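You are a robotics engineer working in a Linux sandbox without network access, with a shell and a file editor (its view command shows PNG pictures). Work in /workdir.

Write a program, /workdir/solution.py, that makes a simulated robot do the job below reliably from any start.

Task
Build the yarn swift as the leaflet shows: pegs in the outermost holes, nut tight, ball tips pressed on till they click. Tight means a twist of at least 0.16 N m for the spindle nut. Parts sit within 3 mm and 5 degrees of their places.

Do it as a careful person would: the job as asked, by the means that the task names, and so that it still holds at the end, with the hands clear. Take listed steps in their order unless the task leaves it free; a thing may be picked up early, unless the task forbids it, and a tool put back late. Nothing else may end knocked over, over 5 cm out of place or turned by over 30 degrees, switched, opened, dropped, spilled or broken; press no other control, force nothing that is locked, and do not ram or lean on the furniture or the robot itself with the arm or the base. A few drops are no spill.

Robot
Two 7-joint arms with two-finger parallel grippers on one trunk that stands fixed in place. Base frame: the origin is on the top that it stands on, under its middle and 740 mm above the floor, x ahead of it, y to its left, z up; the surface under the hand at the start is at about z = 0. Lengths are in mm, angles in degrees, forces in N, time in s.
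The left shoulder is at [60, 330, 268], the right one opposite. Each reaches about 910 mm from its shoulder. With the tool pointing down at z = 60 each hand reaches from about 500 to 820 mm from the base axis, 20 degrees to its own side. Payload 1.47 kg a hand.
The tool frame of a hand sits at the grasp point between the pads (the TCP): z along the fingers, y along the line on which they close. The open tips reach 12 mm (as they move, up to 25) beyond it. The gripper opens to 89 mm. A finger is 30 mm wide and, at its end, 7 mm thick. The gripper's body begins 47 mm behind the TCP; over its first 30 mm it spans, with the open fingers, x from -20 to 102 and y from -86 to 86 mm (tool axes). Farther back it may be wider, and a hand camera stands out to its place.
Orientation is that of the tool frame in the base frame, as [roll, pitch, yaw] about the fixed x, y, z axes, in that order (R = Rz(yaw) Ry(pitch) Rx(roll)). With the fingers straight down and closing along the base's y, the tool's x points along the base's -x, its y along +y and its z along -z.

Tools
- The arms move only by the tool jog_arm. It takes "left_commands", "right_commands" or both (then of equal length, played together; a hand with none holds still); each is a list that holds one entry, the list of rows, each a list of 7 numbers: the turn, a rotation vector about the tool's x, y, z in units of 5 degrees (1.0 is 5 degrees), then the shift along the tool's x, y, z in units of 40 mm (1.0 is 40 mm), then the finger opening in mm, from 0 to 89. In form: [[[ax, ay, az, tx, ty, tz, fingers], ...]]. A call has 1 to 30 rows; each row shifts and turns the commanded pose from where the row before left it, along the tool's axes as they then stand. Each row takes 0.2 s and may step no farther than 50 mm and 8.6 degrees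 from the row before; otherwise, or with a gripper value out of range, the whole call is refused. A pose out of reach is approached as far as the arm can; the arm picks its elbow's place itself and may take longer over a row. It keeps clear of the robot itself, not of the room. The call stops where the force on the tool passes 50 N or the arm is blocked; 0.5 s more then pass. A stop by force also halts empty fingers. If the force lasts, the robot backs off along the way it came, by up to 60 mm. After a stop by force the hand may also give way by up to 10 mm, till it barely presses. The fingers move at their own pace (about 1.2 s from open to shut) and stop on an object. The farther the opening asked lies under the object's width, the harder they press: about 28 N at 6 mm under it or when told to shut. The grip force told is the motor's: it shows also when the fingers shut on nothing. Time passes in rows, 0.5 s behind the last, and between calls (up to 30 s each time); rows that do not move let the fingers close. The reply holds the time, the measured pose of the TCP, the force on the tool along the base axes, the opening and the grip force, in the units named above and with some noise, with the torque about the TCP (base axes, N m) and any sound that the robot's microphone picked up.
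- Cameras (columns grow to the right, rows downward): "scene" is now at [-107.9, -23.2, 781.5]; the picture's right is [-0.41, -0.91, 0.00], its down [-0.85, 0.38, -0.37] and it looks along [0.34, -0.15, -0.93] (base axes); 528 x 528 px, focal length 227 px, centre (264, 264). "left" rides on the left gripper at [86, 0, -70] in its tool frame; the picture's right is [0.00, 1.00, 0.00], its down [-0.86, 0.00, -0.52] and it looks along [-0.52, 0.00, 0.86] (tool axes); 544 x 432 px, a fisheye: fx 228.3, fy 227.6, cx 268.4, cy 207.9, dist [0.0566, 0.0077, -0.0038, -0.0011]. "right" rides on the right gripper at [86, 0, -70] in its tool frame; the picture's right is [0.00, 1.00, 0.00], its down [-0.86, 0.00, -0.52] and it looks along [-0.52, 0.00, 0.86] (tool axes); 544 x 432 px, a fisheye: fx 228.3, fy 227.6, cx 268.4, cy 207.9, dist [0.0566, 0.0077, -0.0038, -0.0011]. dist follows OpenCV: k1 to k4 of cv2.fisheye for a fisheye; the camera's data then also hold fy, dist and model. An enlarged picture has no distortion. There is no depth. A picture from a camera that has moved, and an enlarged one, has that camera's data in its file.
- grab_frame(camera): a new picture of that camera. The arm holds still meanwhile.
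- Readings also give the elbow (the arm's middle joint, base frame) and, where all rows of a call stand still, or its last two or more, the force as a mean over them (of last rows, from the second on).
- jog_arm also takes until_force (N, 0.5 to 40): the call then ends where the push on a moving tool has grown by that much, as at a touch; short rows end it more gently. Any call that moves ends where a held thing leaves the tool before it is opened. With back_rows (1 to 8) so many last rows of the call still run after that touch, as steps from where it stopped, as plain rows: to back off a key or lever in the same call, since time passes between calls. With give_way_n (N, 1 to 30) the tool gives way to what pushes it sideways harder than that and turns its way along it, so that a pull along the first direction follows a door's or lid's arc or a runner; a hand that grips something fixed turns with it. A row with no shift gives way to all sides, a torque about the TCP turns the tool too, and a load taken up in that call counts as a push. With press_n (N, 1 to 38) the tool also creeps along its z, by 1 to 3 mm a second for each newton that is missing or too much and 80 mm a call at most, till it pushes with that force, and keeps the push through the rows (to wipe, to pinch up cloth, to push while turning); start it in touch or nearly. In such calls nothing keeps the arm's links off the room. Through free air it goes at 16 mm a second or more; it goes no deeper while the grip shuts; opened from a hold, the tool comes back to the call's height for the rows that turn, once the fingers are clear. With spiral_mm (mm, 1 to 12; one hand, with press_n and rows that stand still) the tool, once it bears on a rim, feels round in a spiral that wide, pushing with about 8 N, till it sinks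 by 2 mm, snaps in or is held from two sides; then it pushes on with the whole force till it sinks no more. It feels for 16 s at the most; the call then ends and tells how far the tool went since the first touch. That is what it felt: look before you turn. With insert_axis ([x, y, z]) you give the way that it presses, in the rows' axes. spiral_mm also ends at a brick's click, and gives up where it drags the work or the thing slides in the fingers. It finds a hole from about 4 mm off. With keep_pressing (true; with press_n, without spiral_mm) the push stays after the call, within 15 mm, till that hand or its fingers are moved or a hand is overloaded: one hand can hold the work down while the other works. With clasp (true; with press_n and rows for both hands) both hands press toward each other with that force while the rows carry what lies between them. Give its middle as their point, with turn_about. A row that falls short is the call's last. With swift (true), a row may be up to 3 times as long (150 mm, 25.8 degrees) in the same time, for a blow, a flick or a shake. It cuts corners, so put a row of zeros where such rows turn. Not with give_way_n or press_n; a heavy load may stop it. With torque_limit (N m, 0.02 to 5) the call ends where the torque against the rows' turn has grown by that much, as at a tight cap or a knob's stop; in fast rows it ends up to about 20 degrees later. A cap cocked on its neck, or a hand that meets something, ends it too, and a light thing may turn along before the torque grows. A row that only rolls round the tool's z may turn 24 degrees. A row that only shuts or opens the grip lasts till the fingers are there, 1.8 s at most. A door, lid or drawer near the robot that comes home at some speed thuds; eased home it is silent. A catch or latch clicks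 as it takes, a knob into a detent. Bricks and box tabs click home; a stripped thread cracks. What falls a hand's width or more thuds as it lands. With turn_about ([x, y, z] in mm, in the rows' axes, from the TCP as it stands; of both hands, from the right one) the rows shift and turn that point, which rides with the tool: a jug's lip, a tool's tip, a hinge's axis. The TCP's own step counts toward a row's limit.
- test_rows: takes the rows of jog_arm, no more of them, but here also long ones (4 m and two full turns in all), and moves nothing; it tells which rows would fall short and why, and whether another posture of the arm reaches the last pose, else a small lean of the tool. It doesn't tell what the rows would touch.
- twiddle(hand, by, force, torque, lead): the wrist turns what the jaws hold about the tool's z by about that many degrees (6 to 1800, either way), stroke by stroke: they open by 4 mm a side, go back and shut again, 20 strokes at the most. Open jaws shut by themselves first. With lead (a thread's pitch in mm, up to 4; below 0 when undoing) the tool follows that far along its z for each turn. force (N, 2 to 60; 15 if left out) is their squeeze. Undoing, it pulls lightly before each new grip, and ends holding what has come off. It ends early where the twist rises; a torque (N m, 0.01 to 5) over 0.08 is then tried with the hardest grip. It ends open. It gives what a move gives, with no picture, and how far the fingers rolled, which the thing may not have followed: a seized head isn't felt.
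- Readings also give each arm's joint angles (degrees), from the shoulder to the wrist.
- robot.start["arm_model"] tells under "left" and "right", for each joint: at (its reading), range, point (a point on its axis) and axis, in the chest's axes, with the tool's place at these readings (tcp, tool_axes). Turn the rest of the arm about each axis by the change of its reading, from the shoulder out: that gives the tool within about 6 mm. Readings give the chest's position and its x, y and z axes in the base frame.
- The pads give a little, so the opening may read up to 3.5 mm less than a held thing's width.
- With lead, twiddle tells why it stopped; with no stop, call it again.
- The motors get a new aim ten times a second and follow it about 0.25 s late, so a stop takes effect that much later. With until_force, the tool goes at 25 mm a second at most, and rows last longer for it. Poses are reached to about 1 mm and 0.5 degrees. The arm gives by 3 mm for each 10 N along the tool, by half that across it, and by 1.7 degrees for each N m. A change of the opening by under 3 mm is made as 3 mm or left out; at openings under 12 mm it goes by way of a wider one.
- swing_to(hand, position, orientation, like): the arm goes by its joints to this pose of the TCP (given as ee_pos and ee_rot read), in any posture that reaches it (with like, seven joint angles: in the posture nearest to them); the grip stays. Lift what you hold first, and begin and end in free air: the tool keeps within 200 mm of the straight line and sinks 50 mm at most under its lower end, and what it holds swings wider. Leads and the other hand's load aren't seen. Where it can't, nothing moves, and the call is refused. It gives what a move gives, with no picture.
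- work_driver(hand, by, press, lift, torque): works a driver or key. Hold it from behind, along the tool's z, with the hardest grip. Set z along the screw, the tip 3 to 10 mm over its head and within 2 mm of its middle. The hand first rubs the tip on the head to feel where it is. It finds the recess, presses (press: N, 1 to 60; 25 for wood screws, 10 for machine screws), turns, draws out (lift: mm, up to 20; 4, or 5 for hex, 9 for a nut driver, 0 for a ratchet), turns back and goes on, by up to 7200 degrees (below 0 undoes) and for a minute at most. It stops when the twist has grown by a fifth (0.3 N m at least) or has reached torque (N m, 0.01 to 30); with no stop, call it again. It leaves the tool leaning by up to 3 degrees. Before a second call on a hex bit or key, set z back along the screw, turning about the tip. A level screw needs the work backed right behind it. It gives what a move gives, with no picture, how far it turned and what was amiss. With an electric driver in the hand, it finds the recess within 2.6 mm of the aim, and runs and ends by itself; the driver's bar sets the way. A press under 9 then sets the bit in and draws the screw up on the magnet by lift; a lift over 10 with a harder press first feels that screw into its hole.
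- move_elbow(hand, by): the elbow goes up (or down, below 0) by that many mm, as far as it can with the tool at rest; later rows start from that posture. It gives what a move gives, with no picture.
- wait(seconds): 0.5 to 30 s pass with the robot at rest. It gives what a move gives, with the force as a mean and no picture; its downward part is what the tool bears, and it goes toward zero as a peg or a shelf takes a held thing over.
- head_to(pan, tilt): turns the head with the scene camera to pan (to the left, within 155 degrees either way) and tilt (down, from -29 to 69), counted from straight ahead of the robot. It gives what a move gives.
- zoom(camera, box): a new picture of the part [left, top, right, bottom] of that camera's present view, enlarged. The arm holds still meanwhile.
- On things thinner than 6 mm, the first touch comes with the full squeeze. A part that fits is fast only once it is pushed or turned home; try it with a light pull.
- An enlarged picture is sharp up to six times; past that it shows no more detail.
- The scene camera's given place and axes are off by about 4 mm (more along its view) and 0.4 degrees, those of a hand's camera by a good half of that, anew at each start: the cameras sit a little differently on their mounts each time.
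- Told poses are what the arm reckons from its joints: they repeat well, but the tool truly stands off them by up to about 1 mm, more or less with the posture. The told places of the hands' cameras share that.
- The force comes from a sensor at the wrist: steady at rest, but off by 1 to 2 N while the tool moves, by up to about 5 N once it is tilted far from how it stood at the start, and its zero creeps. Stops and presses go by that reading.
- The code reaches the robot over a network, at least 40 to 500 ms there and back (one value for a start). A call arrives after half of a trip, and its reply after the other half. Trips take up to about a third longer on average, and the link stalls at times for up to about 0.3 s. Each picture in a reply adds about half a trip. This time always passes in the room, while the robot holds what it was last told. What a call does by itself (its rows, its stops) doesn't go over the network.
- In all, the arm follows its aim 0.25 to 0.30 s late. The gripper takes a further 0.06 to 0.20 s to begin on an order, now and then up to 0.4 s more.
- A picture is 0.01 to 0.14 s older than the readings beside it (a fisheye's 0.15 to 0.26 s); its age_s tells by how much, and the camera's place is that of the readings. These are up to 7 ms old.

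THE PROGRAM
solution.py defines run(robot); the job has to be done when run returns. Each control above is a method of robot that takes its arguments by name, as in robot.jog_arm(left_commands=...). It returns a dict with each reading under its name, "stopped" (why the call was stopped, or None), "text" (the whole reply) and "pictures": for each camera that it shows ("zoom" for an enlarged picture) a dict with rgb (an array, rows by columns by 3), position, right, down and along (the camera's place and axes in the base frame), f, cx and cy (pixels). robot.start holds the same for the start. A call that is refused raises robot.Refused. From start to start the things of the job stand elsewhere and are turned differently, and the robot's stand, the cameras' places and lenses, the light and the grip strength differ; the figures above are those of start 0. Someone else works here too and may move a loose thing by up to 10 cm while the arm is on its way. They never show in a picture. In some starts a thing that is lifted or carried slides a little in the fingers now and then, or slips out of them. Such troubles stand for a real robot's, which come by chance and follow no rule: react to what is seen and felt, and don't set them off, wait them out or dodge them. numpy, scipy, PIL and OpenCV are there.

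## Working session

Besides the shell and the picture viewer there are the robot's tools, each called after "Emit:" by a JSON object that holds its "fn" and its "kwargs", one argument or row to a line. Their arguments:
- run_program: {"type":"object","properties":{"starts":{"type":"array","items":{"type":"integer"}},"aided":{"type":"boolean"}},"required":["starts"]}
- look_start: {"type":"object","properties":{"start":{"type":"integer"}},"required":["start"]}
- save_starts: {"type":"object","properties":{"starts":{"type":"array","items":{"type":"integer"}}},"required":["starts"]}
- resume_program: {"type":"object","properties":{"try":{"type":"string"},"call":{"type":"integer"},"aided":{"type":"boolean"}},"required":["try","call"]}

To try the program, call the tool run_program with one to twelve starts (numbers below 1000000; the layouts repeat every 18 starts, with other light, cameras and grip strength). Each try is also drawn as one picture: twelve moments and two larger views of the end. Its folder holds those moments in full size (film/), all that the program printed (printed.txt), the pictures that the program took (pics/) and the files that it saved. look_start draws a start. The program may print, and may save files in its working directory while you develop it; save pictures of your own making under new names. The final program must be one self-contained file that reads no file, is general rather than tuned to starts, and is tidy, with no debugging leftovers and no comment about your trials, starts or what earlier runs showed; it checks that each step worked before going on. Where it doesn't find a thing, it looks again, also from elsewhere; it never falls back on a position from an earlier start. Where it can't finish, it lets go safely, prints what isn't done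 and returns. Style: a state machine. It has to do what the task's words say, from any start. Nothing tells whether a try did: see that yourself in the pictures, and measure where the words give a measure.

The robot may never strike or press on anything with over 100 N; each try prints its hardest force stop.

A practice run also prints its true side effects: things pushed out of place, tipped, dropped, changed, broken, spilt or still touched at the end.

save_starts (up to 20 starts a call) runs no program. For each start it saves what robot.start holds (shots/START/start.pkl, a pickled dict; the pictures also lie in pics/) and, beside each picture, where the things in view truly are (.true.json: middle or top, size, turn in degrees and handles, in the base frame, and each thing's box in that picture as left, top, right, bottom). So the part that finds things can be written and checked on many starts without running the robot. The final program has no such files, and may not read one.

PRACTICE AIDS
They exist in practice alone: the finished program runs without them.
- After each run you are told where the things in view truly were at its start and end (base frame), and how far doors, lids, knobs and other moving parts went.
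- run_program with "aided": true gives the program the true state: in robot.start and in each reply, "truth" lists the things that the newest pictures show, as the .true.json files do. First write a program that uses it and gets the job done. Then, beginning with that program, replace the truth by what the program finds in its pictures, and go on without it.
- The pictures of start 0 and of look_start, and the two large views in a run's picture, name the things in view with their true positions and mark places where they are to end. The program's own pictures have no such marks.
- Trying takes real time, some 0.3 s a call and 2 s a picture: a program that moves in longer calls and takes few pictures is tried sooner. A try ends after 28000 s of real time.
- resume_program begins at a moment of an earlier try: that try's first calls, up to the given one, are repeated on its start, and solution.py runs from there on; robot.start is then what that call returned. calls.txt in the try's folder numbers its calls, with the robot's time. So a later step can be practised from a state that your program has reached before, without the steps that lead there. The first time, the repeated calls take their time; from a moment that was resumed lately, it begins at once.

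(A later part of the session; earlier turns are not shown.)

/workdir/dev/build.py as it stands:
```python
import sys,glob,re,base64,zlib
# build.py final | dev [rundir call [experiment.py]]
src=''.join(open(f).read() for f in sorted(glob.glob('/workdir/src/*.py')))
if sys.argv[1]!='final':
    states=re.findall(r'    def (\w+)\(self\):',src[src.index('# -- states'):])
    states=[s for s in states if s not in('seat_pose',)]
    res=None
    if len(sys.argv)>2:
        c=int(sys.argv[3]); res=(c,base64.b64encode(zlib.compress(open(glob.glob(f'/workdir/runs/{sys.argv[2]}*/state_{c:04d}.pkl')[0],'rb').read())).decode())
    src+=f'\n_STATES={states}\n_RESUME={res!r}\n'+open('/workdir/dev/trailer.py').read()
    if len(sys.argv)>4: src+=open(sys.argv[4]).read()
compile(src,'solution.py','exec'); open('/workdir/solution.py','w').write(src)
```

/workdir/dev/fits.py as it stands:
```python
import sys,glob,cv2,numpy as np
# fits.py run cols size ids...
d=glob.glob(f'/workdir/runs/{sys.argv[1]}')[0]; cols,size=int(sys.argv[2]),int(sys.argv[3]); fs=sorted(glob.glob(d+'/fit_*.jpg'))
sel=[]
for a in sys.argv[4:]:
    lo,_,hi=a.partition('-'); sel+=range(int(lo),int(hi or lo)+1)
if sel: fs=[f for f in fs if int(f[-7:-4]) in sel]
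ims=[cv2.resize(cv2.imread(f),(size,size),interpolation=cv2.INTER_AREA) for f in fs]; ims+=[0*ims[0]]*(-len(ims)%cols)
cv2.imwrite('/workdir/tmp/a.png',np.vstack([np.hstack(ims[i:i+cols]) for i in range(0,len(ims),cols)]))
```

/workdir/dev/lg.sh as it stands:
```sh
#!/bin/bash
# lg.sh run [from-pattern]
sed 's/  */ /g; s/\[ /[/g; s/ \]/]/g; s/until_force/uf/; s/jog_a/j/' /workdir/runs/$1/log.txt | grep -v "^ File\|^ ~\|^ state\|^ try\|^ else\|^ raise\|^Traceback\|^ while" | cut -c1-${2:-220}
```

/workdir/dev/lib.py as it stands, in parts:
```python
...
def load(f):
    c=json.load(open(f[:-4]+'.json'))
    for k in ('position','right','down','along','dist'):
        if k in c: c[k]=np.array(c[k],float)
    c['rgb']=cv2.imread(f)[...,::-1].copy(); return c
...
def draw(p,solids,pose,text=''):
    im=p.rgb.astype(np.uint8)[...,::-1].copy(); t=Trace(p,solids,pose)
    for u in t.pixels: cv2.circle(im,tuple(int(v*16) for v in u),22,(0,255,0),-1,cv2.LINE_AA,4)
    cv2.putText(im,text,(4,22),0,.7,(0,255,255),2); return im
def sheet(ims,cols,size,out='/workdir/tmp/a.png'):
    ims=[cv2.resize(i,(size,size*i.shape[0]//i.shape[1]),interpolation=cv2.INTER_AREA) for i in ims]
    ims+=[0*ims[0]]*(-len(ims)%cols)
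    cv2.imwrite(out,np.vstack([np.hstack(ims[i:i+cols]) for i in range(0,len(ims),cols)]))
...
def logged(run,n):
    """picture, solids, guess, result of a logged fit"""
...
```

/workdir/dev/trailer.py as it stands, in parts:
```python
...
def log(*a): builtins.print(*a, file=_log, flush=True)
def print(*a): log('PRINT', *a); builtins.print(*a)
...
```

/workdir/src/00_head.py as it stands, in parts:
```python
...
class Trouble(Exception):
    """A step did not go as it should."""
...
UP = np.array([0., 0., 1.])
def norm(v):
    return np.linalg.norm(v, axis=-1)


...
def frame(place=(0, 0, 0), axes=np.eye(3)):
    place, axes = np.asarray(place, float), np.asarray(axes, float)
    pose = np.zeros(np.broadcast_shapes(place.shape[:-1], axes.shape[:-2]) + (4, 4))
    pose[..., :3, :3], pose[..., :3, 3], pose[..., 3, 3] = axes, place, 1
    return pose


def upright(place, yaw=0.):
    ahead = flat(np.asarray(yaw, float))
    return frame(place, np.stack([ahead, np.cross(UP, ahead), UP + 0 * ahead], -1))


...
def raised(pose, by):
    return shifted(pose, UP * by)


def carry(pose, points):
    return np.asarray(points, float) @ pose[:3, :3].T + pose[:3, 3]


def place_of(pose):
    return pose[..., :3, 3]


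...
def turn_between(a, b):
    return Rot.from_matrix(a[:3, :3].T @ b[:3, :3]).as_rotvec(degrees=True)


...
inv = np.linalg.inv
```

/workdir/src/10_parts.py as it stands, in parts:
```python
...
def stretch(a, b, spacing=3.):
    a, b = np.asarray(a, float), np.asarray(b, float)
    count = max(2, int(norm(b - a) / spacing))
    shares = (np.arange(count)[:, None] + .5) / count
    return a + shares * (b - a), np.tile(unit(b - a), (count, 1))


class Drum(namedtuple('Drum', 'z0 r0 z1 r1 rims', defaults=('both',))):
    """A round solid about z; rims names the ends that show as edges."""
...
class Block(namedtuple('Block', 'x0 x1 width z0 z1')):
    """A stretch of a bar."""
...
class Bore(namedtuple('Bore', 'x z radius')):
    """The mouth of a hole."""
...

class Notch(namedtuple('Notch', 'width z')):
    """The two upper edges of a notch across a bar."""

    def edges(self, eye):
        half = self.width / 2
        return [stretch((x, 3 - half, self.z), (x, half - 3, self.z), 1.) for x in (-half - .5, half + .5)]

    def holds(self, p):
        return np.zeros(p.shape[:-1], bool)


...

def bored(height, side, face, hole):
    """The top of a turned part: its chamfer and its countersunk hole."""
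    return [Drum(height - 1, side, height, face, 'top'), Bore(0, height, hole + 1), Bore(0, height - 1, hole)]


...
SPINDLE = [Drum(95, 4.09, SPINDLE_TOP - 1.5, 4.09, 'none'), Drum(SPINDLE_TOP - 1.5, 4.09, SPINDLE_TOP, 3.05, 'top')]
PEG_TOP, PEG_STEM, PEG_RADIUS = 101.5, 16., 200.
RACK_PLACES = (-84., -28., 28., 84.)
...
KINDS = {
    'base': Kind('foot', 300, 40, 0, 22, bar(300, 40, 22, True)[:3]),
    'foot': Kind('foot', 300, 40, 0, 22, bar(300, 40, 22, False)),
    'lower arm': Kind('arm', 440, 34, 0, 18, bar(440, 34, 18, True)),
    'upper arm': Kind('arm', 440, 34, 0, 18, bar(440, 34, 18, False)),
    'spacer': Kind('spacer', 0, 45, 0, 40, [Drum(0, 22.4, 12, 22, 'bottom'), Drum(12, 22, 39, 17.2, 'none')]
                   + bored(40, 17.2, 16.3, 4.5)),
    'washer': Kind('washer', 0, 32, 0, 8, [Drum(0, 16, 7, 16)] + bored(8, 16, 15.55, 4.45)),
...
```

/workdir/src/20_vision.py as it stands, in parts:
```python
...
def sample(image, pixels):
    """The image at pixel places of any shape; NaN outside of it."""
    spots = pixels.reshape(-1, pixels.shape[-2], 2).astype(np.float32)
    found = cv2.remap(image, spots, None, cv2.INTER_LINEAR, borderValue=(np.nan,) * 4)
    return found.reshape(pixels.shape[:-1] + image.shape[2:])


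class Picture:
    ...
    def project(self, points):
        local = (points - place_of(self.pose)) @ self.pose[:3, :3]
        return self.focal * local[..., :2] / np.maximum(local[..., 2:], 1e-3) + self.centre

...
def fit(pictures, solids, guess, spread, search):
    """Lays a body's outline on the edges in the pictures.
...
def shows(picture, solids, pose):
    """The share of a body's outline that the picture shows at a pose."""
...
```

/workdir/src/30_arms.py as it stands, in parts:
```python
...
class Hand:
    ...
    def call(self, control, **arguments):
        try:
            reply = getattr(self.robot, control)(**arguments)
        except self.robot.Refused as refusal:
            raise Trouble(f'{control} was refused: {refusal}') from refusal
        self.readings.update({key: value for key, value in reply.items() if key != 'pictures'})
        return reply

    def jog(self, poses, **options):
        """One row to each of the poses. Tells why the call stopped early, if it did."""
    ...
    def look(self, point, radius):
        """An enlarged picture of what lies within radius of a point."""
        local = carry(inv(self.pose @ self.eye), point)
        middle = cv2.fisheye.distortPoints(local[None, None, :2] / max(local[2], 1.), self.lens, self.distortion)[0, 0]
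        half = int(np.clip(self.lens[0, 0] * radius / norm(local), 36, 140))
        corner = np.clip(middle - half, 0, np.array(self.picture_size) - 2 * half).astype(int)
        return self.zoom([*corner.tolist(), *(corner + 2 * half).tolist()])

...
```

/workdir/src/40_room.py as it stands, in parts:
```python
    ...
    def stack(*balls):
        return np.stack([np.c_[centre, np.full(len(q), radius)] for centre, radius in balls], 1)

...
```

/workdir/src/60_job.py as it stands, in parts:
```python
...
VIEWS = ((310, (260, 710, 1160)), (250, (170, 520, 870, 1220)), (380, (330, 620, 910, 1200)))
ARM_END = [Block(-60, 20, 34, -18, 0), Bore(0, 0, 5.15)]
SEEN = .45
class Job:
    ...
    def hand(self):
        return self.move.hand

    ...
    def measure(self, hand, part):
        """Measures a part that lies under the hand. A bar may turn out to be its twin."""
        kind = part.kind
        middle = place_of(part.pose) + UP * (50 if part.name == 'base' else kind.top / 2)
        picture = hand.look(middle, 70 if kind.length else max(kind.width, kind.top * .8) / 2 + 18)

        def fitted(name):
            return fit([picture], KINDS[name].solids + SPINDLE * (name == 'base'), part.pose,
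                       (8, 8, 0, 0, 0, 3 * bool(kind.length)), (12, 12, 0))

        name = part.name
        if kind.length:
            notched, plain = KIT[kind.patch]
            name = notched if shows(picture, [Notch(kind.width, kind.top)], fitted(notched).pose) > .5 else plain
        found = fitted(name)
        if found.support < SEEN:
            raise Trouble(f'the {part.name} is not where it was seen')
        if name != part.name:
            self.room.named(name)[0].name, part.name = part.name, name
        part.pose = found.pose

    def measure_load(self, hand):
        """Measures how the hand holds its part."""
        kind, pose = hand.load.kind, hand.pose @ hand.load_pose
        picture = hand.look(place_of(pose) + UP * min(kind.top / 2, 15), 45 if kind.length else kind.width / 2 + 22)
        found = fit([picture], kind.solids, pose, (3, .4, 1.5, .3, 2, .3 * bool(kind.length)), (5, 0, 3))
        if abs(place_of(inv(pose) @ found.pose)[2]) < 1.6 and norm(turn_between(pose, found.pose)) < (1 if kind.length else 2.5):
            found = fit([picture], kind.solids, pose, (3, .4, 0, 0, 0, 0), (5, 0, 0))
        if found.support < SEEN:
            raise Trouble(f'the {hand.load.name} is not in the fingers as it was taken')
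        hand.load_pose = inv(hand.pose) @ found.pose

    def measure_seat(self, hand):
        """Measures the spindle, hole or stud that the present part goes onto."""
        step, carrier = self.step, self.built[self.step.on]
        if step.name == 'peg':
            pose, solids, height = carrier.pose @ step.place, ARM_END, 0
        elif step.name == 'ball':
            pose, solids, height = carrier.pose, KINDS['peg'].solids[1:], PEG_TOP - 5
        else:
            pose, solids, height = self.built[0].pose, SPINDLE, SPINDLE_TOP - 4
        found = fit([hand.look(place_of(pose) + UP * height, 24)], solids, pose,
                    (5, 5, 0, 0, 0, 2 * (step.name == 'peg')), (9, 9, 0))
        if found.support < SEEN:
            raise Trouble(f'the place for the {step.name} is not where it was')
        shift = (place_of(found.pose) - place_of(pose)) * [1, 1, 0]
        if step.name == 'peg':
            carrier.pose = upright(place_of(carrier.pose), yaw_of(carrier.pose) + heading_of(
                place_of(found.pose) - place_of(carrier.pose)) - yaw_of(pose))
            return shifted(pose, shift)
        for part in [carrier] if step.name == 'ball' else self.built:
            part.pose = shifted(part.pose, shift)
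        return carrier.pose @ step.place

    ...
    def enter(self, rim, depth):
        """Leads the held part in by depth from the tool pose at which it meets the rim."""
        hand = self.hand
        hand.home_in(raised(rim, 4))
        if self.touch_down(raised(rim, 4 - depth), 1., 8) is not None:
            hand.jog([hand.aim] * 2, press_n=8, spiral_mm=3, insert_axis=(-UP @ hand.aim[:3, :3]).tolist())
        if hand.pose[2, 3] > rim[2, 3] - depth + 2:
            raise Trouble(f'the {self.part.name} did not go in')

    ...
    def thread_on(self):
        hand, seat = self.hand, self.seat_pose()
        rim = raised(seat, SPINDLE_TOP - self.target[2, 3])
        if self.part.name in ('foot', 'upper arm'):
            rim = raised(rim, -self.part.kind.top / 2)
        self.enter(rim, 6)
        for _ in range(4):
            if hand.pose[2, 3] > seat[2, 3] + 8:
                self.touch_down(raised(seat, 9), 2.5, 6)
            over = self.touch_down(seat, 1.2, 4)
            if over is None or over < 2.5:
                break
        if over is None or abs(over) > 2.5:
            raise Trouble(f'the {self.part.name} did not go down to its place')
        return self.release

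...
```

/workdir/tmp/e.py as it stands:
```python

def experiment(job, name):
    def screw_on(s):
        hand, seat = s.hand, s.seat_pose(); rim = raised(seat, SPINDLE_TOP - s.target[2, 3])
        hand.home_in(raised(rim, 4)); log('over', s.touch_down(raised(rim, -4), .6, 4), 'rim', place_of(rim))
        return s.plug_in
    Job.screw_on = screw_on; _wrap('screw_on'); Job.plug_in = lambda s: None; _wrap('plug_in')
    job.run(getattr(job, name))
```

View /workdir/tmp/a.png

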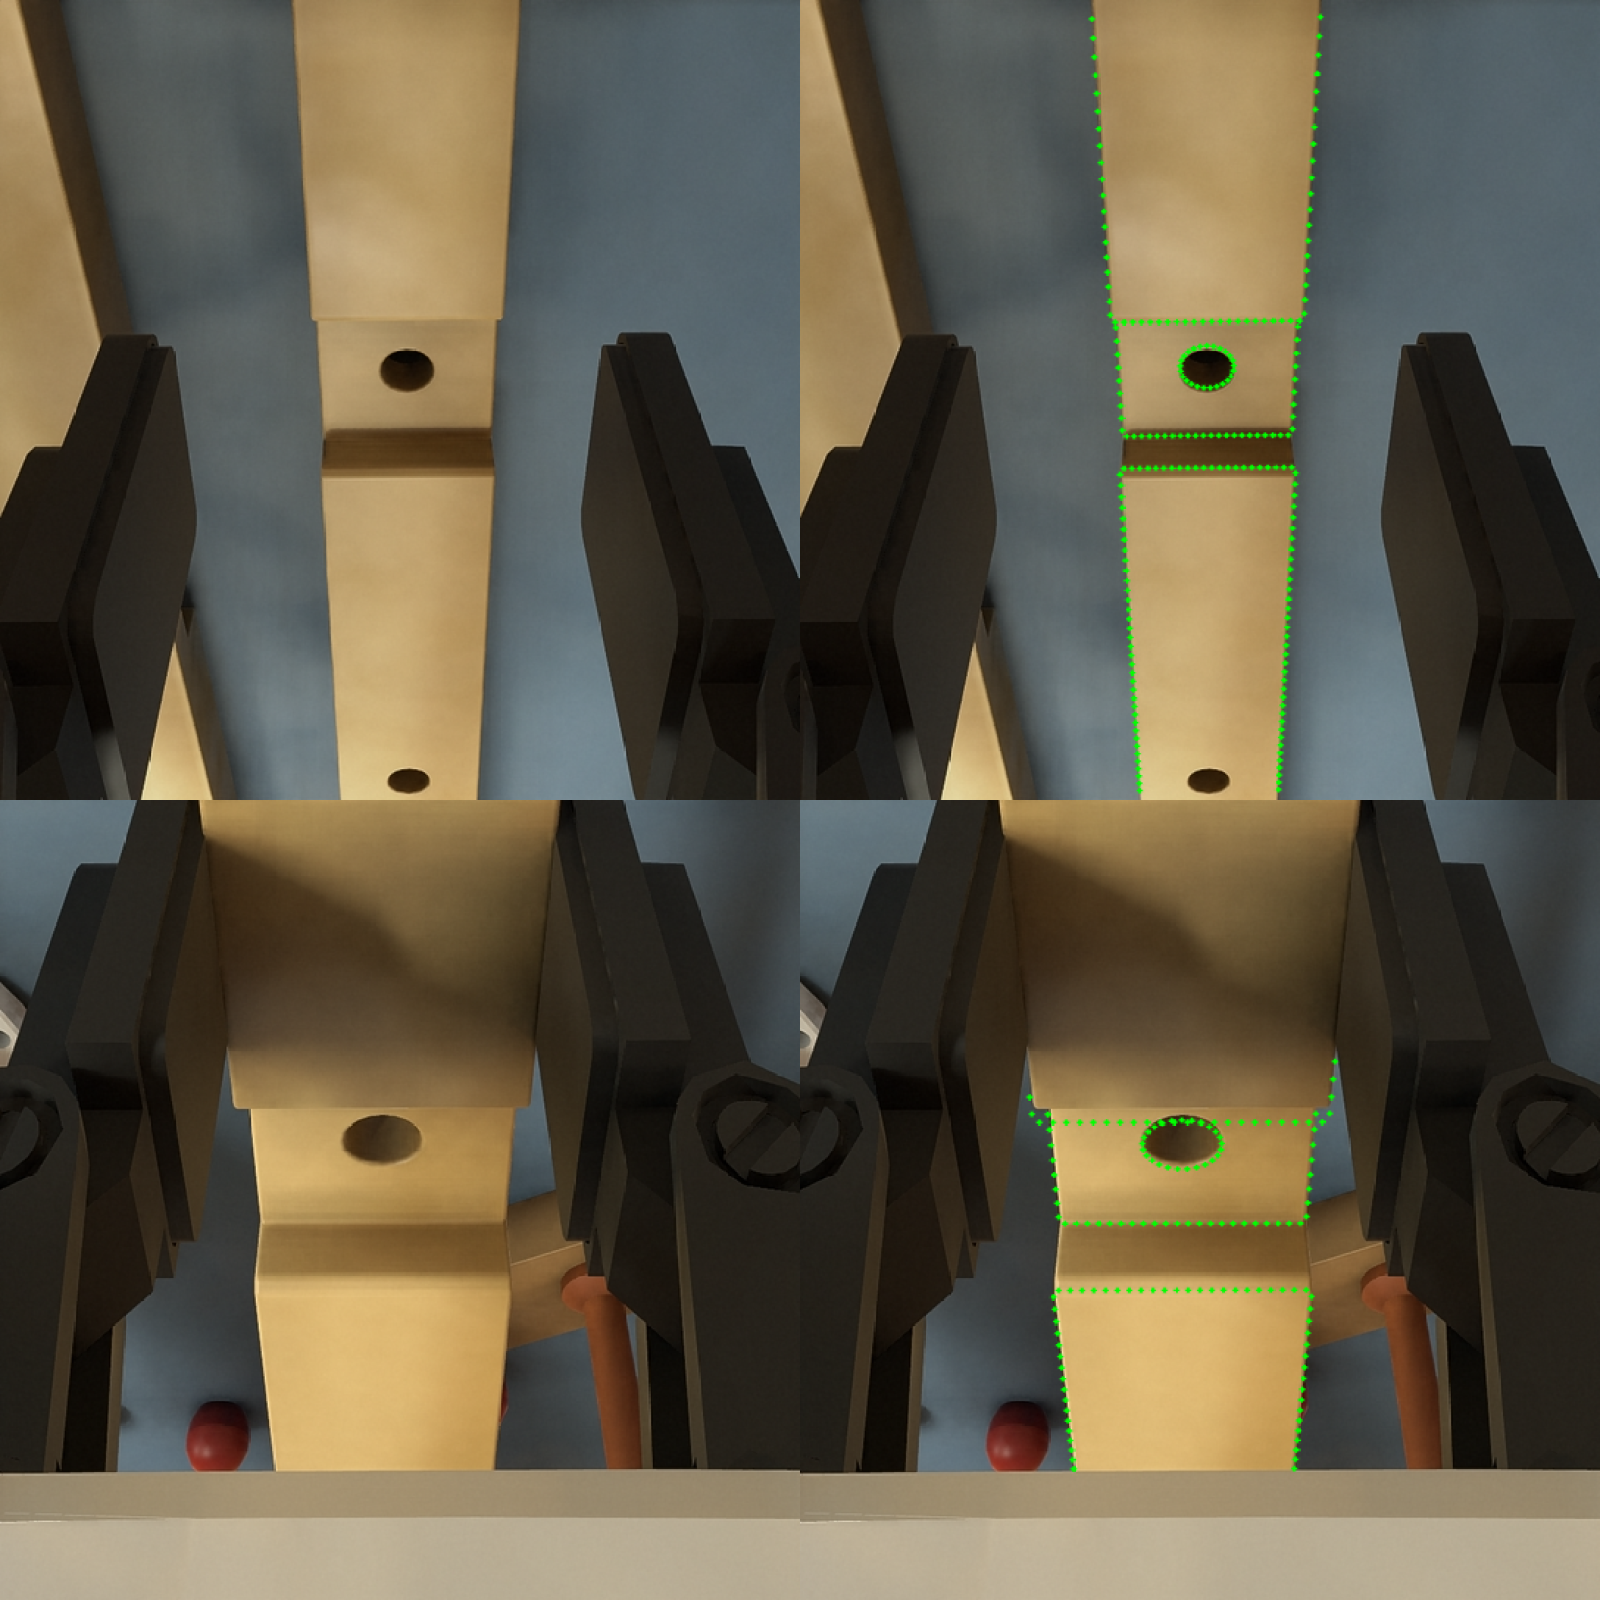

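```bash
cd /workdir && cat > tmp/b.py <<'E'
exec(open('/workdir/dev/lib.py').read())
def measure(P,X,pts_fn,label):
    pass
# unproject picked edges on planes
def edge_x(P,X,z,x0,span=4):
    xs=np.arange(x0-span,x0+span,.05); ys=np.linspace(-10,10,21)
    g=np.stack(np.meshgrid(xs,ys,[z]),-1)[:,:,0]
    im=sample(np.log(cv2.GaussianBlur(P.rgb,(0,0),.8)+20).sum(2),P.project(carry(X,g))).mean(0)
    d=abs(np.gradient(cv2.GaussianBlur(im[None],(0,0),2)[0]))*20
    return [(round(xs[i],2),round(float(d[i]),2)) for i in range(1,len(d)-1) if d[i]>d[i-1] and d[i]>=d[i+1] and d[i]>.06]
for run,n,w,h in (('017',6,34,18),('017',8,34,18)):
    P,S,G,R=logged(run,n)
    r=fit([P],S,G,(8,8,0,0,0,3),(8,8,0))
    X=fit([P],[Bore(0,h/2,5.15)],r.pose,(3,3,0,0,0,0),(2,2,0)); print(X.support,place_of(inv(G)@X.pose)); X=X.pose
    print(' top',edge_x(P,X,h,19),edge_x(P,X,h,-19),'floor',edge_x(P,X,h/2,17.5),edge_x(P,X,h/2,-17.5))
    Y=X@upright((0,0,0),90)
    for xx in (-60,-30,0,30):
        Z=X@frame((xx,0,0))@upright((0,0,0),90); z=h if xx else h/2
        print('  side',xx,edge_x(P,Z,z,17,2),edge_x(P,Z,z,-17,2))
E
python3 tmp/b.py; grep -n "fit " runs/015*/log.txt | cut -c1-150; grep -n "fit " runs/016*/log.txt | cut -c1-150
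```

```text
0.96 [ 0.18 -2.78  0.  ]
 top [(np.float64(16.1), 0.07), (np.float64(19.0), 0.38)] [(np.float64(-18.65), 0.94), (np.float64(-16.3), 0.9)] floor [] [(np.float64(-20.95), 0.14), (np.float64(-19.7), 0.11), (np.float64(-18.8), 0.08), (np.float64(-18.0), 0.09), (np.float64(-16.9), 0.15), (np.float64(-14.3), 1.47)]
  side -60 [(np.float64(16.85), 1.89)] [(np.float64(-18.75), 0.15), (np.float64(-17.7), 0.13), (np.float64(-16.75), 1.58)]
  side -30 [(np.float64(16.75), 1.53)] [(np.float64(-18.35), 0.17), (np.float64(-17.7), 0.15), (np.float64(-16.75), 1.48)]
  side 0 [(np.float64(16.7), 1.51)] [(np.float64(-18.1), 0.21), (np.float64(-17.65), 0.22), (np.float64(-16.7), 1.6)]
  side 30 [(np.float64(16.75), 1.95)] [(np.float64(-18.3), 0.11), (np.float64(-17.55), 0.09), (np.float64(-16.8), 1.7)]
1.0 [-0.21  0.47  0.  ]
 top [(np.float64(16.05), 0.21), (np.float64(17.35), 0.73), (np.float64(18.1), 0.08), (np.float64(18.95), 0.59), (np.float64(21.65), 0.09), (np.float64(22.65), 0.08)] [(np.float64(-18.55), 0.19), (np.float64(-15.3), 0.52)] floor [(np.float64(13.75), 0.1), (np.float64(14.55), 0.12), (np.float64(16.3), 0.14), (np.float64(17.35), 0.1), (np.float64(17.95), 0.1), (np.float64(18.9), 0.15), (np.float64(20.75), 0.07)] [(np.float64(-18.8), 0.76), (np.float64(-17.65), 0.12), (np.float64(-16.25), 0.21), (np.float64(-14.6), 0.08)]
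  side -60 [(np.float64(16.35), 0.34), (np.float64(16.95), 4.44), (np.float64(18.7), 0.1)] [(np.float64(-18.05), 0.07), (np.float64(-17.6), 0.15), (np.float64(-16.9), 3.01)]
  side -30 [(np.float64(16.25), 0.49), (np.float64(16.85), 6.23), (np.float64(17.45), 0.15), (np.float64(18.7), 0.08)] [(np.float64(-18.65), 0.13), (np.float64(-17.6), 0.15), (np.float64(-16.95), 3.39)]
  side 0 [(np.float64(16.2), 0.48), (np.float64(16.8), 4.64), (np.float64(17.35), 0.07), (np.float64(18.1), 0.09), (np.float64(18.65), 0.72)] [(np.float64(-18.75), 0.32), (np.float64(-18.25), 0.07), (np.float64(-16.7), 0.88)]
  side 30 [(np.float64(15.95), 0.49), (np.float64(16.7), 1.38), (np.float64(17.45), 0.38)] [(np.float64(-18.2), 0.66), (np.float64(-17.95), 0.67), (np.float64(-16.95), 1.97), (np.float64(-16.55), 1.08), (np.float64(-15.3), 0.17)]
5:  fit 1 fitted sup 0.63 n 251 at [ 352.7 -634.     0. ] d [ 1.5 -2.7  0. ] [0. 0. 0.]
18:  fit 2 measure_load sup 0.85 n 195 at [ 277.1 -224.9  174.9] d [-2.3 -0.3 -1.4] [0.1 1.2 0. ]
19:  fit 3 measure_seat sup 0.93 n 42 at [ 280.2 -225.3    0. ] d [0.2 0.3 0. ] [0. 0. 0.]
37:  fit 4 check sup 0.70 n 245 at [ 279. -225.   18.] d [-1.3  0.2 -4. ] [0. 0. 0.]
43:  fit 5 fitted sup 0.96 n 214 at [ 257.2 -681.7    0. ] d [ 1.  -3.5  0. ] [0. 0. 0.]
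56:  fit 6 measure_load sup 0.89 n 159 at [ 279.6 -225.6  155.6] d [-0.2 -0.3 -0.7] [0.  0.8 0. ]
57:  fit 7 measure_seat sup 0.88 n 42 at [ 281.4 -224.9    0. ] d [-0.8  1.   0. ] [0. 0. 0.]
```

```bash
cd /workdir && python3 - <<'E'
import re
p='src/10_parts.py'; s=open(p).read()
a=s.index("class Notch("); b=s.index("def bored(")
s=s[:a]+'''class Notch(namedtuple('Notch', 'x width z')):
    """Two edges across a bar, x from its middle."""

    def edges(self, eye):
        return [stretch((x, 3 - self.width / 2, self.z), (x, self.width / 2 - 3, self.z), 1.5) for x in (-self.x, self.x)]

    def holds(self, p):
        return np.zeros(p.shape[:-1], bool)


def bar(length, width, height, notch_up, holes=()):
    """A bar with chamfered edges; its middle hole comes last."""
    end, face, notch, mouth = length / 2, width - .4, width / 2 + .3, width / 2 + 1.8
    holes = [Bore(side * x, height, 5.15) for x in holes for side in (-1, 1)]
    if not notch_up:
        return [Block(-end, end, face, 0, height), *holes, Bore(0, height, 5.15)]
    return [Block(-end, -mouth, face, 0, height), Block(mouth, end, face, 0, height), Notch(notch, width, height - 1.5),
            Block(-notch, notch, face, 0, height / 2), *holes, Bore(0, height / 2, 5.15)]


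'''+s[b:]
s=s.replace("bar(300, 40, 22, True)[:3]","bar(300, 40, 22, True)[:-1]")
s=s.replace("bar(440, 34, 18, True))","bar(440, 34, 18, True, PEG_HOLES))").replace("bar(440, 34, 18, False))","bar(440, 34, 18, False, PEG_HOLES))")
s=s.replace("PEG_TOP, PEG_STEM, PEG_RADIUS = 101.5, 16., 200.","PEG_TOP, PEG_STEM = 101.5, 16.\nPEG_HOLES = (120., 160., 200.)\nPEG_RADIUS = PEG_HOLES[-1]")
s=s.replace("[Drum(0, 22.4, 12, 22, 'bottom'), Drum(12, 22, 39, 17.2, 'none')]","[Drum(0, 22, 12, 22, 'bottom'), Drum(12, 22, 39, 17.1, 'none')]").replace("bored(40, 17.2, 16.3, 4.5)","bored(40, 17.1, 16.2, 4.5)")
open(p,'w').write(s)
p='src/60_job.py'; s=open(p).read()
s=s.replace("[Notch(kind.width, kind.top)]","[Notch(kind.width / 2 + 1.8, kind.width, kind.top)]")
s=s.replace("ARM_END = [Block(-60, 20, 34, -18, 0), Bore(0, 0, 5.15)]","ARM_END = [Block(-60, 20, 33.6, -18, 0), Bore(0, 0, 5.15)]")
a=s.index("    def measure_load("); b=s.index("    def measure_seat(")
s=s[:a]+'''    def measure_load(self, hand):
        """Measures how the hand holds its part."""
        kind, pose = hand.load.kind, hand.pose @ hand.load_pose
        pictures = [hand.look(place_of(pose) + UP * min(kind.top / 2, 15), 45 if kind.length else kind.width / 2 + 22)]
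        if kind.length:
            pictures.append(hand.look(carry(pose, (kind.length / 4 + 40, 0, kind.top)), 60))
        found = fit(pictures, kind.solids, pose, (3, .4, 1.5, .3, 2, .3 * bool(kind.length)), (5, 0, 3))
        if abs(place_of(inv(pose) @ found.pose)[2]) < 1.6 and norm(turn_between(pose, found.pose)) < (1 if kind.length else 2.5):
            found = fit(pictures, kind.solids, pose, (3, .4, 0, 0, 0, 0), (5, 0, 0))
        if kind.length:
            found = fit(pictures[:1], kind.solids[-1:], found.pose, (2, 1, 0, 0, 0, 0), (2, 0, 0))
        if found.support < SEEN:
            raise Trouble(f'the {hand.load.name} is not in the fingers as it was taken')
        hand.load_pose = inv(hand.pose) @ found.pose

'''+s[b:]
s=s.replace("spiral_mm=3","spiral_mm=5")
s=s.replace("if over is None or abs(over) > 2.5:","if over is not None and over > 2.5:")
open(p,'w').write(s)
E
cat > tmp/b.py <<'E'
exec(open('/workdir/dev/lib.py').read())
ims=[]
for n in (6,8):
    P,S,G,R=logged('017',n); S=KINDS['lower arm'].solids
    r=fit([P],S,G,(3,.4,1.5,.3,2,.3) if n==8 else (8,8,0,0,0,3),(5,0,3) if n==8 else (8,8,0)); print(r.support,place_of(inv(G)@r.pose),turn_between(G,r.pose), shows(P,[Notch(18.8,34,18)],r.pose))
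    ims+= [draw(P,S,r.pose)]
sheet(ims,2,800)
E
python3 tmp/b.py; python3 dev/build.py dev 017_start16 138 tmp/e.py
```

```text
0.7857003387615014 [ 0.3  -2.85  0.  ] [0.   0.   0.37] 0.9065677503119915
0.7148802965669314 [0.52 0.44 0.65] [-0.02  0.3   0.05] 0.44281547749497663
```

Emit:
{"fn": "resume_program", "kwargs": {
  "try": "017_start16",
  "call": 138
}}

```text
start 16: the program ran to its end; ended at 388 s after 83 calls; force stops 0; side effects: sw nut is still touched; picture: runs/018_start16/film.png
truly, at the start (base frame, mm): 
truly, at the end (base frame, mm): swift base middle [282.0, -224.0, 58.0], turned -110.0 degrees; cross foot middle [282.0, -225.0, 11.0], turned -20.0 degrees; bearing ring middle [283.0, -224.0, 92.0], turned 39.0 degrees; swift arm middle [282.0, -224.0, 79.0], turned 70.0 degrees; swift arm middle [282.0, -224.0, 79.0], turned -20.0 degrees; yarn peg middle [205.0, -515.0, 64.0], turned -81.0 degrees; yarn peg middle [260.0, -506.0, 64.0], turned -81.0 degrees; yarn peg middle [314.0, -497.0, 64.0], turned -81.0 degrees; yarn peg middle [368.0, -489.0, 64.0], turned -81.0 degrees; spindle nut middle [282.0, -223.0, 121.0], turned 161.0 degrees; ball tip middle [73.0, -587.0, 12.0], turned -21.0 degrees; ball tip middle [121.0, -592.0, 12.0], turned -11.0 degrees; ball tip middle [187.0, -589.0, 12.0], turned 8.0 degrees; ball tip middle [347.0, -574.0, 12.0], turned -8.0 degrees; peg block middle [287.0, -502.0, 11.0], turned -81.0 degrees; leaflet middle [590.0, -182.0, 133.0], turned -94.0 degrees
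```

```bash
cd /workdir && dev/lg.sh 018_start16 170; python3 dev/fits.py 018_start16 6 320
```

```text
STATE bring call 138 built 4 lower arm
 139 252s swing r [367.3 -14.9 379.8] [-180. -0.1 35.1] F [0.1 -0.1 -1.4] T [8 -4 0] w 34.0 27.7
 140 254s swing r [295.5 -183.9 171.1] [-179.8 -0.1 70.] F [0.1 0.1 -1.4] T [7 0 1] w 34.0 28.3
 fit 1 measure_load sup 0.73 n 168 at [280.3 -225.6 143.9] d [-0.3 -0.1 0.2] [0. 0.2 0.]
 fit 2 measure_load sup 0.75 n 166 at [280.3 -225.8 143.7] d [-0.5 -0.1 0.] [0. 0. 0.]
 fit 3 measure_load sup 1.00 n 25 at [280.3 -225.5 143.7] d [0.3 0.1 0.] [0. 0. 0.]
STATE thread_on call 142 built 4 lower arm
 143 256s j r 1 [296.4 -182.8 154.5] [-179.8 -0.1 70.] F [0.1 -0.4 -1.4] T [14 0 2] w 34.0 27.8
 144 258s j r 2 [296.5 -182.7 146.3] [-179.8 0. 70.] F [-0.5 0. -1.3] T [8 -7 1] w 34.0 28.2
 145 261s j r 11 {'uf': 8} [296.6 -182.6 136.4] [-179.8 -0.1 70.] F [-0.2 -0.1 -1.4] T [11 -3 1] w 34.0 28.3
 146 264s j r 14 {'uf': 6} [296.1 -183.5 102.4] [-179.8 0. 70.] F [-0.2 -0.4 -1.4] T [14 -3 1] w 34.0 28.5
 147 267s j r 8 {'uf': 4} [296.4 -183.2 97.1] [-179.8 0. 70.] F [-0.2 -0.1 -1.3] T [10 -4 1] w 34.0 27.9 stopped in row 8 (righ
STATE release call 147 built 4 lower arm
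 148 268s j r 2 [296.6 -183.1 97.2] [-179.8 0. 70.] F [-0.3 -0.2 0.3] T [3 -4 1] w 46.4 0.1
 149 270s j r 5 [296.5 -183.1 165.6] [-179.8 -0.1 70.] F [-0.4 -0.3 0.4] T [7 -5 0] w 46.4 0.0
STATE check call 149 built 5 lower arm
 fit 4 check sup 0.73 n 288 at [282. -222.9 72.3] d [1.8 -0.1 2.3] [0. 0. 0.]
STATE choose call 150 built 5 lower arm
STATE approach call 150 built 5 upper arm
 151 274s swing r [239.4 159.4 96.2] [-180. 0.1 2.8] F [-0.4 -0.1 0.1] T [3 -4 2] w 46.4 0.0
 152 275s j r 2 [239.8 159. 96.5] [-179.9 0.1 2.8] F [-0.2 -0.3 0.3] T [6 -1 1] w 46.4 0.0
 fit 5 fitted sup 0.45 n 251 at [187.7 154.2 0.] d [-7.6 -2.1 0.] [0. 0. 0.1]
 shows 0.00
 fit 6 fitted sup 0.84 n 168 at [195.2 154.5 0.] d [-0.1 -2.2 0.] [0. 0. 0.3]
STATE pick call 153 built 5 upper arm
 154 277s j r 1 [239. 157.3 71.7] [-180. 0.1 3.3] F [-0.2 -0.5 0.3] T [9 -3 1] w 46.4 0.0
 155 279s j r 6 {'uf': 8} [238.9 157.3 36.1] [-179.9 0.1 3.3] F [-0.4 -0.1 0.3] T [2 -3 2] w 46.4 0.1
 156 280s j r 1 [238.7 157.1 38.5] [-179.9 0.1 3.3] F [-0.5 -0.2 0.3] T [4 -5 1] w 46.4 0.2
 157 282s j r 2 [239.5 156.8 30.5] [-179.9 0.1 3.3] F [-0.3 -0.2 0.4] T [3 -3 2] w 46.4 0.1
 158 283s j r 2 [239.8 157.1 27.] [-179.9 0.1 3.3] F [-0.3 -0.3 0.5] T [7 -3 1] w 46.4 0.0
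 159 285s j r 2 [239.7 156.8 27.] [-179.9 0.1 3.3] F [-0.5 -1. 1.5] T [4 12 6] w 34.0 28.5
 160 287s j r 6 [238.6 156.6 50.6] [-179.9 -0.1 3.3] F [-0.5 -0.4 -1.6] T [8 -13 1] w 34.0 27.9
 161 288s j r 4 [239. 156.7 97.6] [-179.9 -0.1 3.3] F [-0.4 -0.4 -1.4] T [8 -12 0] w 34.0 27.9
STATE bring call 161 built 5 upper arm
 162 291s swing r [323.2 -239.4 171.7] [179.9 -0.2 -20.] F [-0.1 -0.4 -1.4] T [4 -8 2] w 34.0 27.6
 fit 7 measure_load sup 0.92 n 92 at [282.2 -224.3 144.6] d [0.7 0.2 0.] [-0. 0.1 -0.1]
 fit 8 measure_load sup 0.92 n 93 at [282.2 -224.4 144.5] d [0.7 0.1 0.] [0. 0. 0.]
 fit 9 measure_load sup 1.00 n 25 at [282.4 -224.4 144.5] d [0.2 0.1 -0.] [0. 0. 0.]
STATE thread_on call 164 built 5 upper arm
 165 294s j r 1 [322.4 -239.1 145.2] [-180. -0.2 -20.1] F [-0.4 -0.3 -1.6] T [3 -10 1] w 34.0 27.8
 166 295s j r 2 [322.4 -239. 137.2] [179.9 -0.2 -20.1] F [-0.3 0. -1.1] T [0 -10 2] w 34.0 27.7
 167 296s j r 1 [322.6 -239.6 145.2] [-180. -0.1 -20.1] F [0.3 0.2 -1.3] T [-4 2 2] w 34.0 27.8
 168 297s j r 2 [322.4 -239.8 136.8] [-179.9 0.1 -20.] F [-0.5 -0.1 -1.2] T [0 -13 2] w 34.0 28.2
 169 300s j r 10 {'uf': 8} [322.3 -239.7 126.8] [-180. 0.1 -20.] F [-0.4 -0.1 -1.3] T [1 -12 2] w 34.0 27.5
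 170 303s j r 10 {'uf': 6} [322.5 -240.1 101.7] [-180. 0.1 -20.1] F [-0.4 -0.5 -1.4] T [5 -11 1] w 34.0 28.0
 171 306s j r 8 {'uf': 4} [322.3 -239.9 96.8] [-180. 0.1 -20.] F [-0.3 -0.1 -1.1] T [1 -10 2] w 34.0 28.1 stopped in row 8 (righ
STATE release call 171 built 5 upper arm
 172 307s j r 2 [322.4 -239.9 96.5] [-179.9 0. -20.] F [-0.3 -0.1 0.5] T [3 -3 0] w 46.4 0.0
 173 309s j r 5 [322.1 -239.8 165.4] [-179.9 0. -20.1] F [-0.4 -0.4 0.3] T [8 -4 0] w 46.4 0.2
STATE check call 173 built 6 upper arm
 fit 10 check sup 0.92 n 191 at [283.1 -225.2 71.5] d [1.9 0.1 1.5] [0. 0. -0.]
STATE choose call 174 built 6 upper arm
STATE approach call 174 built 6 washer
 175 312s swing r [352.4 -505.4 200.2] [-179.7 0.2 -32.6] F [-0.6 0. 0.] T [2 -7 1] w 46.4 0.1
 176 314s swing r [112.6 -663.7 95.6] [-179.9 0. -44.8] F [-0.4 0. 0.7] T [1 -5 1] w 46.4 0.2
 177 315s j r 2 [113. -663.8 95.8] [-180. 0. -44.8] F [-0.3 -0.2 0.7] T [5 -4 1] w 46.4 0.0
 fit 11 fitted sup 0.96 n 214 at [114.8 -667. 0.] d [2.1 -3.1 0.] [0. 0. 0.]
STATE pick call 178 built 6 washer
 179 318s j r 1 [114.8 -667.4 70.9] [-179.9 0.1 -44.8] F [-0.4 -0.5 0.5] T [10 -3 1] w 46.4 0.0
 180 320s j r 6 {'uf': 8} [114.7 -666.6 35.3] [-179.9 0.1 -44.8] F [-0.4 -0.3 0.6] T [7 -5 1] w 46.4 0.1
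 181 321s j r 1 [114.8 -667. 37.9] [-180. 0. -44.8] F [-0.5 -0.4 0.3] T [6 -6 1] w 46.4 0.0
 182 322s j r 2 [114.7 -667.4 29.8] [-180. 0. -44.8] F [-0.2 -0.1 0.5] T [3 -1 1] w 46.4 0.1
 183 324s j r 3 [114.7 -667.3 26.] [-180. 0. -44.8] F [-0.4 -0.1 0.9] T [2 -5 2] w 46.4 0.0
 184 326s j r 2 [114.6 -667. 25.7] [-180. 0.1 -44.8] F [-0.3 -0.3 1.1] T [7 -2 2] w 31.3 28.7
 185 328s j r 6 [115.4 -667.1 49.6] [-180. 0. -44.8] F [-0.3 -0.2 0.5] T [5 -3 2] w 31.3 27.8
 186 329s j r 4 [114.9 -666.7 96.3] [180. 0. -44.7] F [-0.2 -0.4 0.4] T [6 -2 1] w 31.3 28.3
STATE bring call 186 built 6 washer
 187 332s swing r [360.9 -486.9 199.7] [-179.4 -0.2 5.] F [-0.1 -0.2 0.3] T [5 -1 1] w 31.3 27.8
 188 335s swing r [281.7 -224.7 183.1] [-179.9 -0.1 55.1] F [-0.2 0. 0.6] T [2 -2 1] w 31.3 28.4
 fit 12 measure_load sup 0.83 n 135 at [280.8 -225.7 155.3] d [-1.5 0.1 -2.1] [0.2 1.1 -0.]
 fit 13 measure_seat sup 1.00 n 42 at [281.3 -224.8 0.] d [0.1 0.1 0.] [0. 0. 0.]
STATE thread_on call 190 built 6 washer
 191 337s j r 1 [281.8 -224.7 155.6] [179.7 -1.3 55.1] F [-0.4 -0.4 0.7] T [7 -6 1] w 31.3 28.1
 192 339s j r 2 [281.7 -224.6 146.9] [179.8 -1.2 55.1] F [-0.5 -0.4 0.3] T [8 -7 1] w 31.3 27.5
 193 340s j r 1 [281.8 -224.6 155.2] [179.7 -1.3 55.1] F [-0.4 -0.2 0.1] T [4 -5 1] w 31.3 27.9
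 194 341s j r 2 [281.9 -224.1 146.6] [179.8 -1.2 55.1] F [-0.5 -0.4 0.5] T [7 -5 2] w 31.3 27.6
 195 344s j r 10 {'uf': 8} [282.7 -223.9 140.5] [179.8 -1.2 55.1] F [-0.9 -0.5 0.6] T [8 -5 2] w 31.3 27.4 stopped in row 10 (rig
 196 349s j r 2 {'press_n': 8, 'spiral_mm': 5, 'insert_axis': [-0.01936594633025187, -0.004205043250141593, 0.999803619584365]} [282.4 -225.1 113.] [179.6 -1.5 55.1] F [-
 197 350s j r 2 {'uf': 4} [282.4 -225.1 113.] [179.7 -1.4 55.1] F [-0.3 -0.1 0.6] T [2 0 0] w 30.8 27.7 stopped in row 2 (righ
STATE release call 197 built 6 washer
 198 352s j r 2 [282.4 -225.1 112.8] [179.7 -1.5 55.1] F [-0.5 -0.2 0.3] T [5 -6 1] w 44.0 0.0
 199 354s j r 4 [281.9 -225.4 165.5] [179.6 -1.5 55.1] F [-0.7 0.1 0.4] T [0 -9 1] w 44.0 0.0
STATE check call 199 built 7 washer
 fit 14 check sup 0.81 n 199 at [282.6 -224.4 87.4] d [1.1 -0.8 -0.6] [0. 0. 0.]
STATE choose call 200 built 7 washer
STATE approach call 200 built 7 nut
 201 357s swing r [248.7 -479.4 290.7] [179.9 -0.7 -2.6] F [-0.4 -0.2 0.2] T [5 -4 1] w 44.0 0.1
 202 359s swing r [11.3 -558.7 97.2] [-179.8 0.2 -60.] F [-0.3 -0.4 0.4] T [7 -3 1] w 44.0 0.0
 203 360s j r 2 [11.6 -558.8 97.3] [180. 0.2 -59.9] F [-0.8 -0.3 0.3] T [6 -10 1] w 44.0 0.0
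 fit 15 fitted sup 0.98 n 114 at [16.1 -561.1 0.] d [4.5 -2.9 0.] [0. 0. 0.]
STATE pick call 204 built 7 nut
 205 362s j r 1 [16.5 -560.9 72.4] [-179.9 0.3 -59.9] F [-0.6 -0.2 0.7] T [5 -8 2] w 44.0 0.1
 206 364s j r 6 {'uf': 8} [16.5 -560.5 36.5] [-179.9 0.3 -59.9] F [-0.5 -0.1 0.5] T [3 -6 2] w 44.0 0.2
 207 365s j r 1 [16.4 -561.2 39.] [180. 0.2 -59.9] F [-0.6 0.1 0.4] T [2 -8 2] w 44.0 0.0
 208 366s j r 2 [16.4 -561.5 31.] [-179.9 0.3 -59.9] F [-0.4 -0.1 0.] T [5 -5 2] w 44.0 0.1
 209 368s j r 3 [16.3 -561.5 26.7] [-179.9 0.3 -59.9] F [-0.2 -0.3 0.2] T [6 -1 2] w 44.0 0.0
 210 370s j r 2 [16.3 -561.3 26.7] [-179.9 0.3 -59.9] F [-0.5 0. 0.6] T [7 -6 2] w 29.9 28.2
 211 372s j r 6 [16.4 -561.2 51.] [180. 0.2 -59.9] F [-0.4 -0.1 -0.3] T [3 -4 1] w 29.9 27.8
 212 374s j r 4 [16.2 -560.9 97.3] [-179.9 0.3 -59.9] F [-0.6 -0.4 -0.3] T [8 -8 1] w 29.9 27.6
STATE bring call 212 built 7 nut
 213 376s swing r [250. -477.1 290.1] [179.9 0. 5.] F [-0.8 -0.4 0.1] T [9 -10 1] w 29.9 27.5
 214 378s swing r [281.3 -224.5 183.5] [-179.8 0.1 69.9] F [-0.6 -0.4 -0.1] T [7 -8 2] w 29.9 27.8
 fit 16 measure_load sup 1.00 n 89 at [281.5 -224.9 157.2] d [0. -0.4 0.4] [-0. -0.8 0.]
 fit 17 measure_load sup 0.99 n 89 at [281.3 -225.4 156.8] d [-0.6 -0.4 0.] [0. 0. 0.]
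 fit 18 measure_seat sup 0.98 n 42 at [281.8 -224.5 0.] d [-0.5 0.4 0.] [0. 0. 0.]
STATE screw_on call 216 built 7 nut
 217 381s j r 2 [281.7 -224.1 153.] [-179.9 0. 69.8] F [-0.5 0. 0.1] T [1 -5 1] w 29.9 27.8
 218 382s j r 2 [281.9 -224.1 145.8] [-179.9 0.1 69.8] F [-0.2 -0.2 0.] T [5 -2 1] w 29.9 27.5
 219 383s j r 1 [281.7 -223.4 153.1] [-179.9 0.1 69.8] F [-0.7 -0.3 -0.3] T [6 -9 1] w 29.9 27.7
 220 384s j r 2 [281.9 -223.3 146.] [-179.9 0. 69.8] F [-0.3 -0.4 0.] T [7 -5 2] w 29.9 27.5
 221 387s j r 21 {'uf': 4} [282. -223.6 140.7] [-179.8 0.1 69.8] F [-0.7 -0.7 0.6] T [0 -4 1] w 29.9 28.2 stopped in row 11 (rig
over 2.998775663585178 rim [281.7 -223.6 141.7]
STATE plug_in call 221 built 7 nut
```

View /workdir/tmp/a.png

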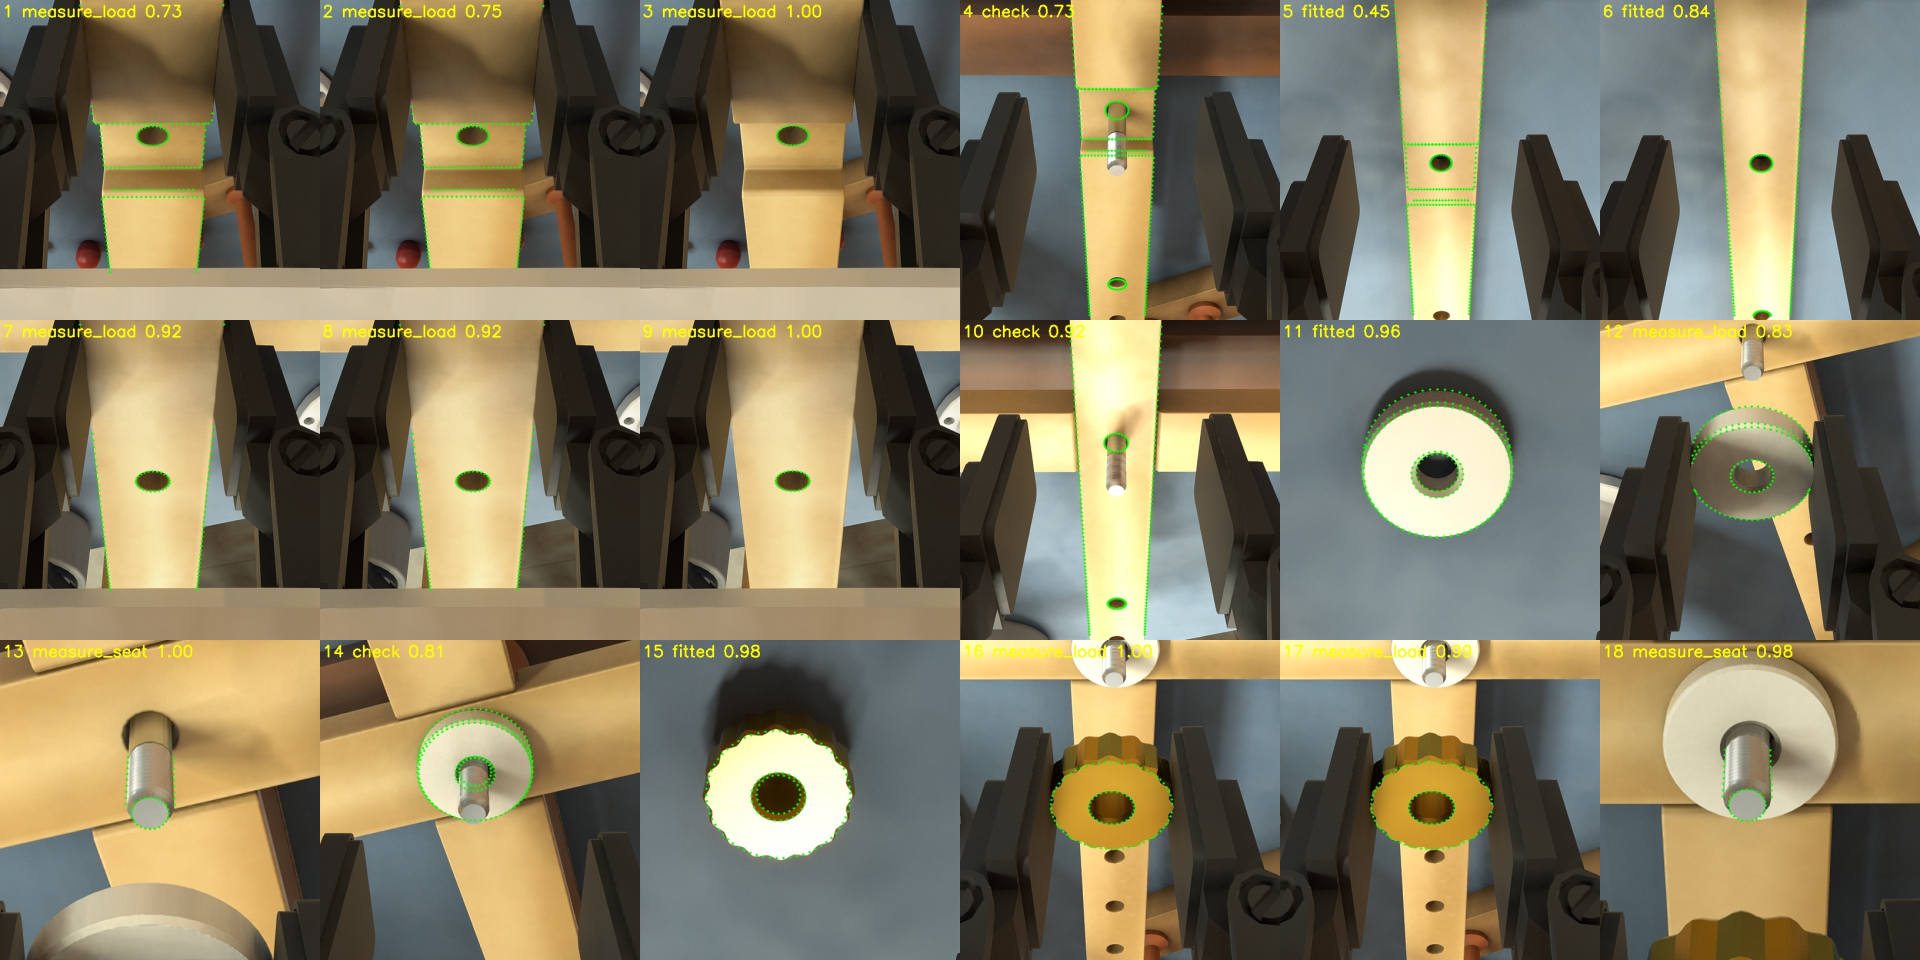

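```bash
cd /workdir && cat > tmp/e.py <<'E'

def experiment(job, name):
    hand = job.hand
    def look():
        p = hand.look(place_of(job.target) + UP * 20, 40)
        fit([p], KINDS['nut'].solids, raised(job.target, hand.pose[2, 3] - 26.7 - 96), (1, 1, 0, 0, 0, 0), (1, 1, 0))
    hand.jog([hand.aim] * 2, press_n=3)
    log('joints', hand.joints)
    r = hand.call('twiddle', hand=hand.name, by=720, force=15, torque=.22, lead=1.25); hand.aim = hand.pose
    log(r['text']); look()
    r = hand.call('twiddle', hand=hand.name, by=1800, force=15, torque=.22, lead=1.25); hand.aim = hand.pose
    log(r['text']); look()
E
python3 dev/build.py dev 018_start16 221 tmp/e.py
```

```text
(no output)
```

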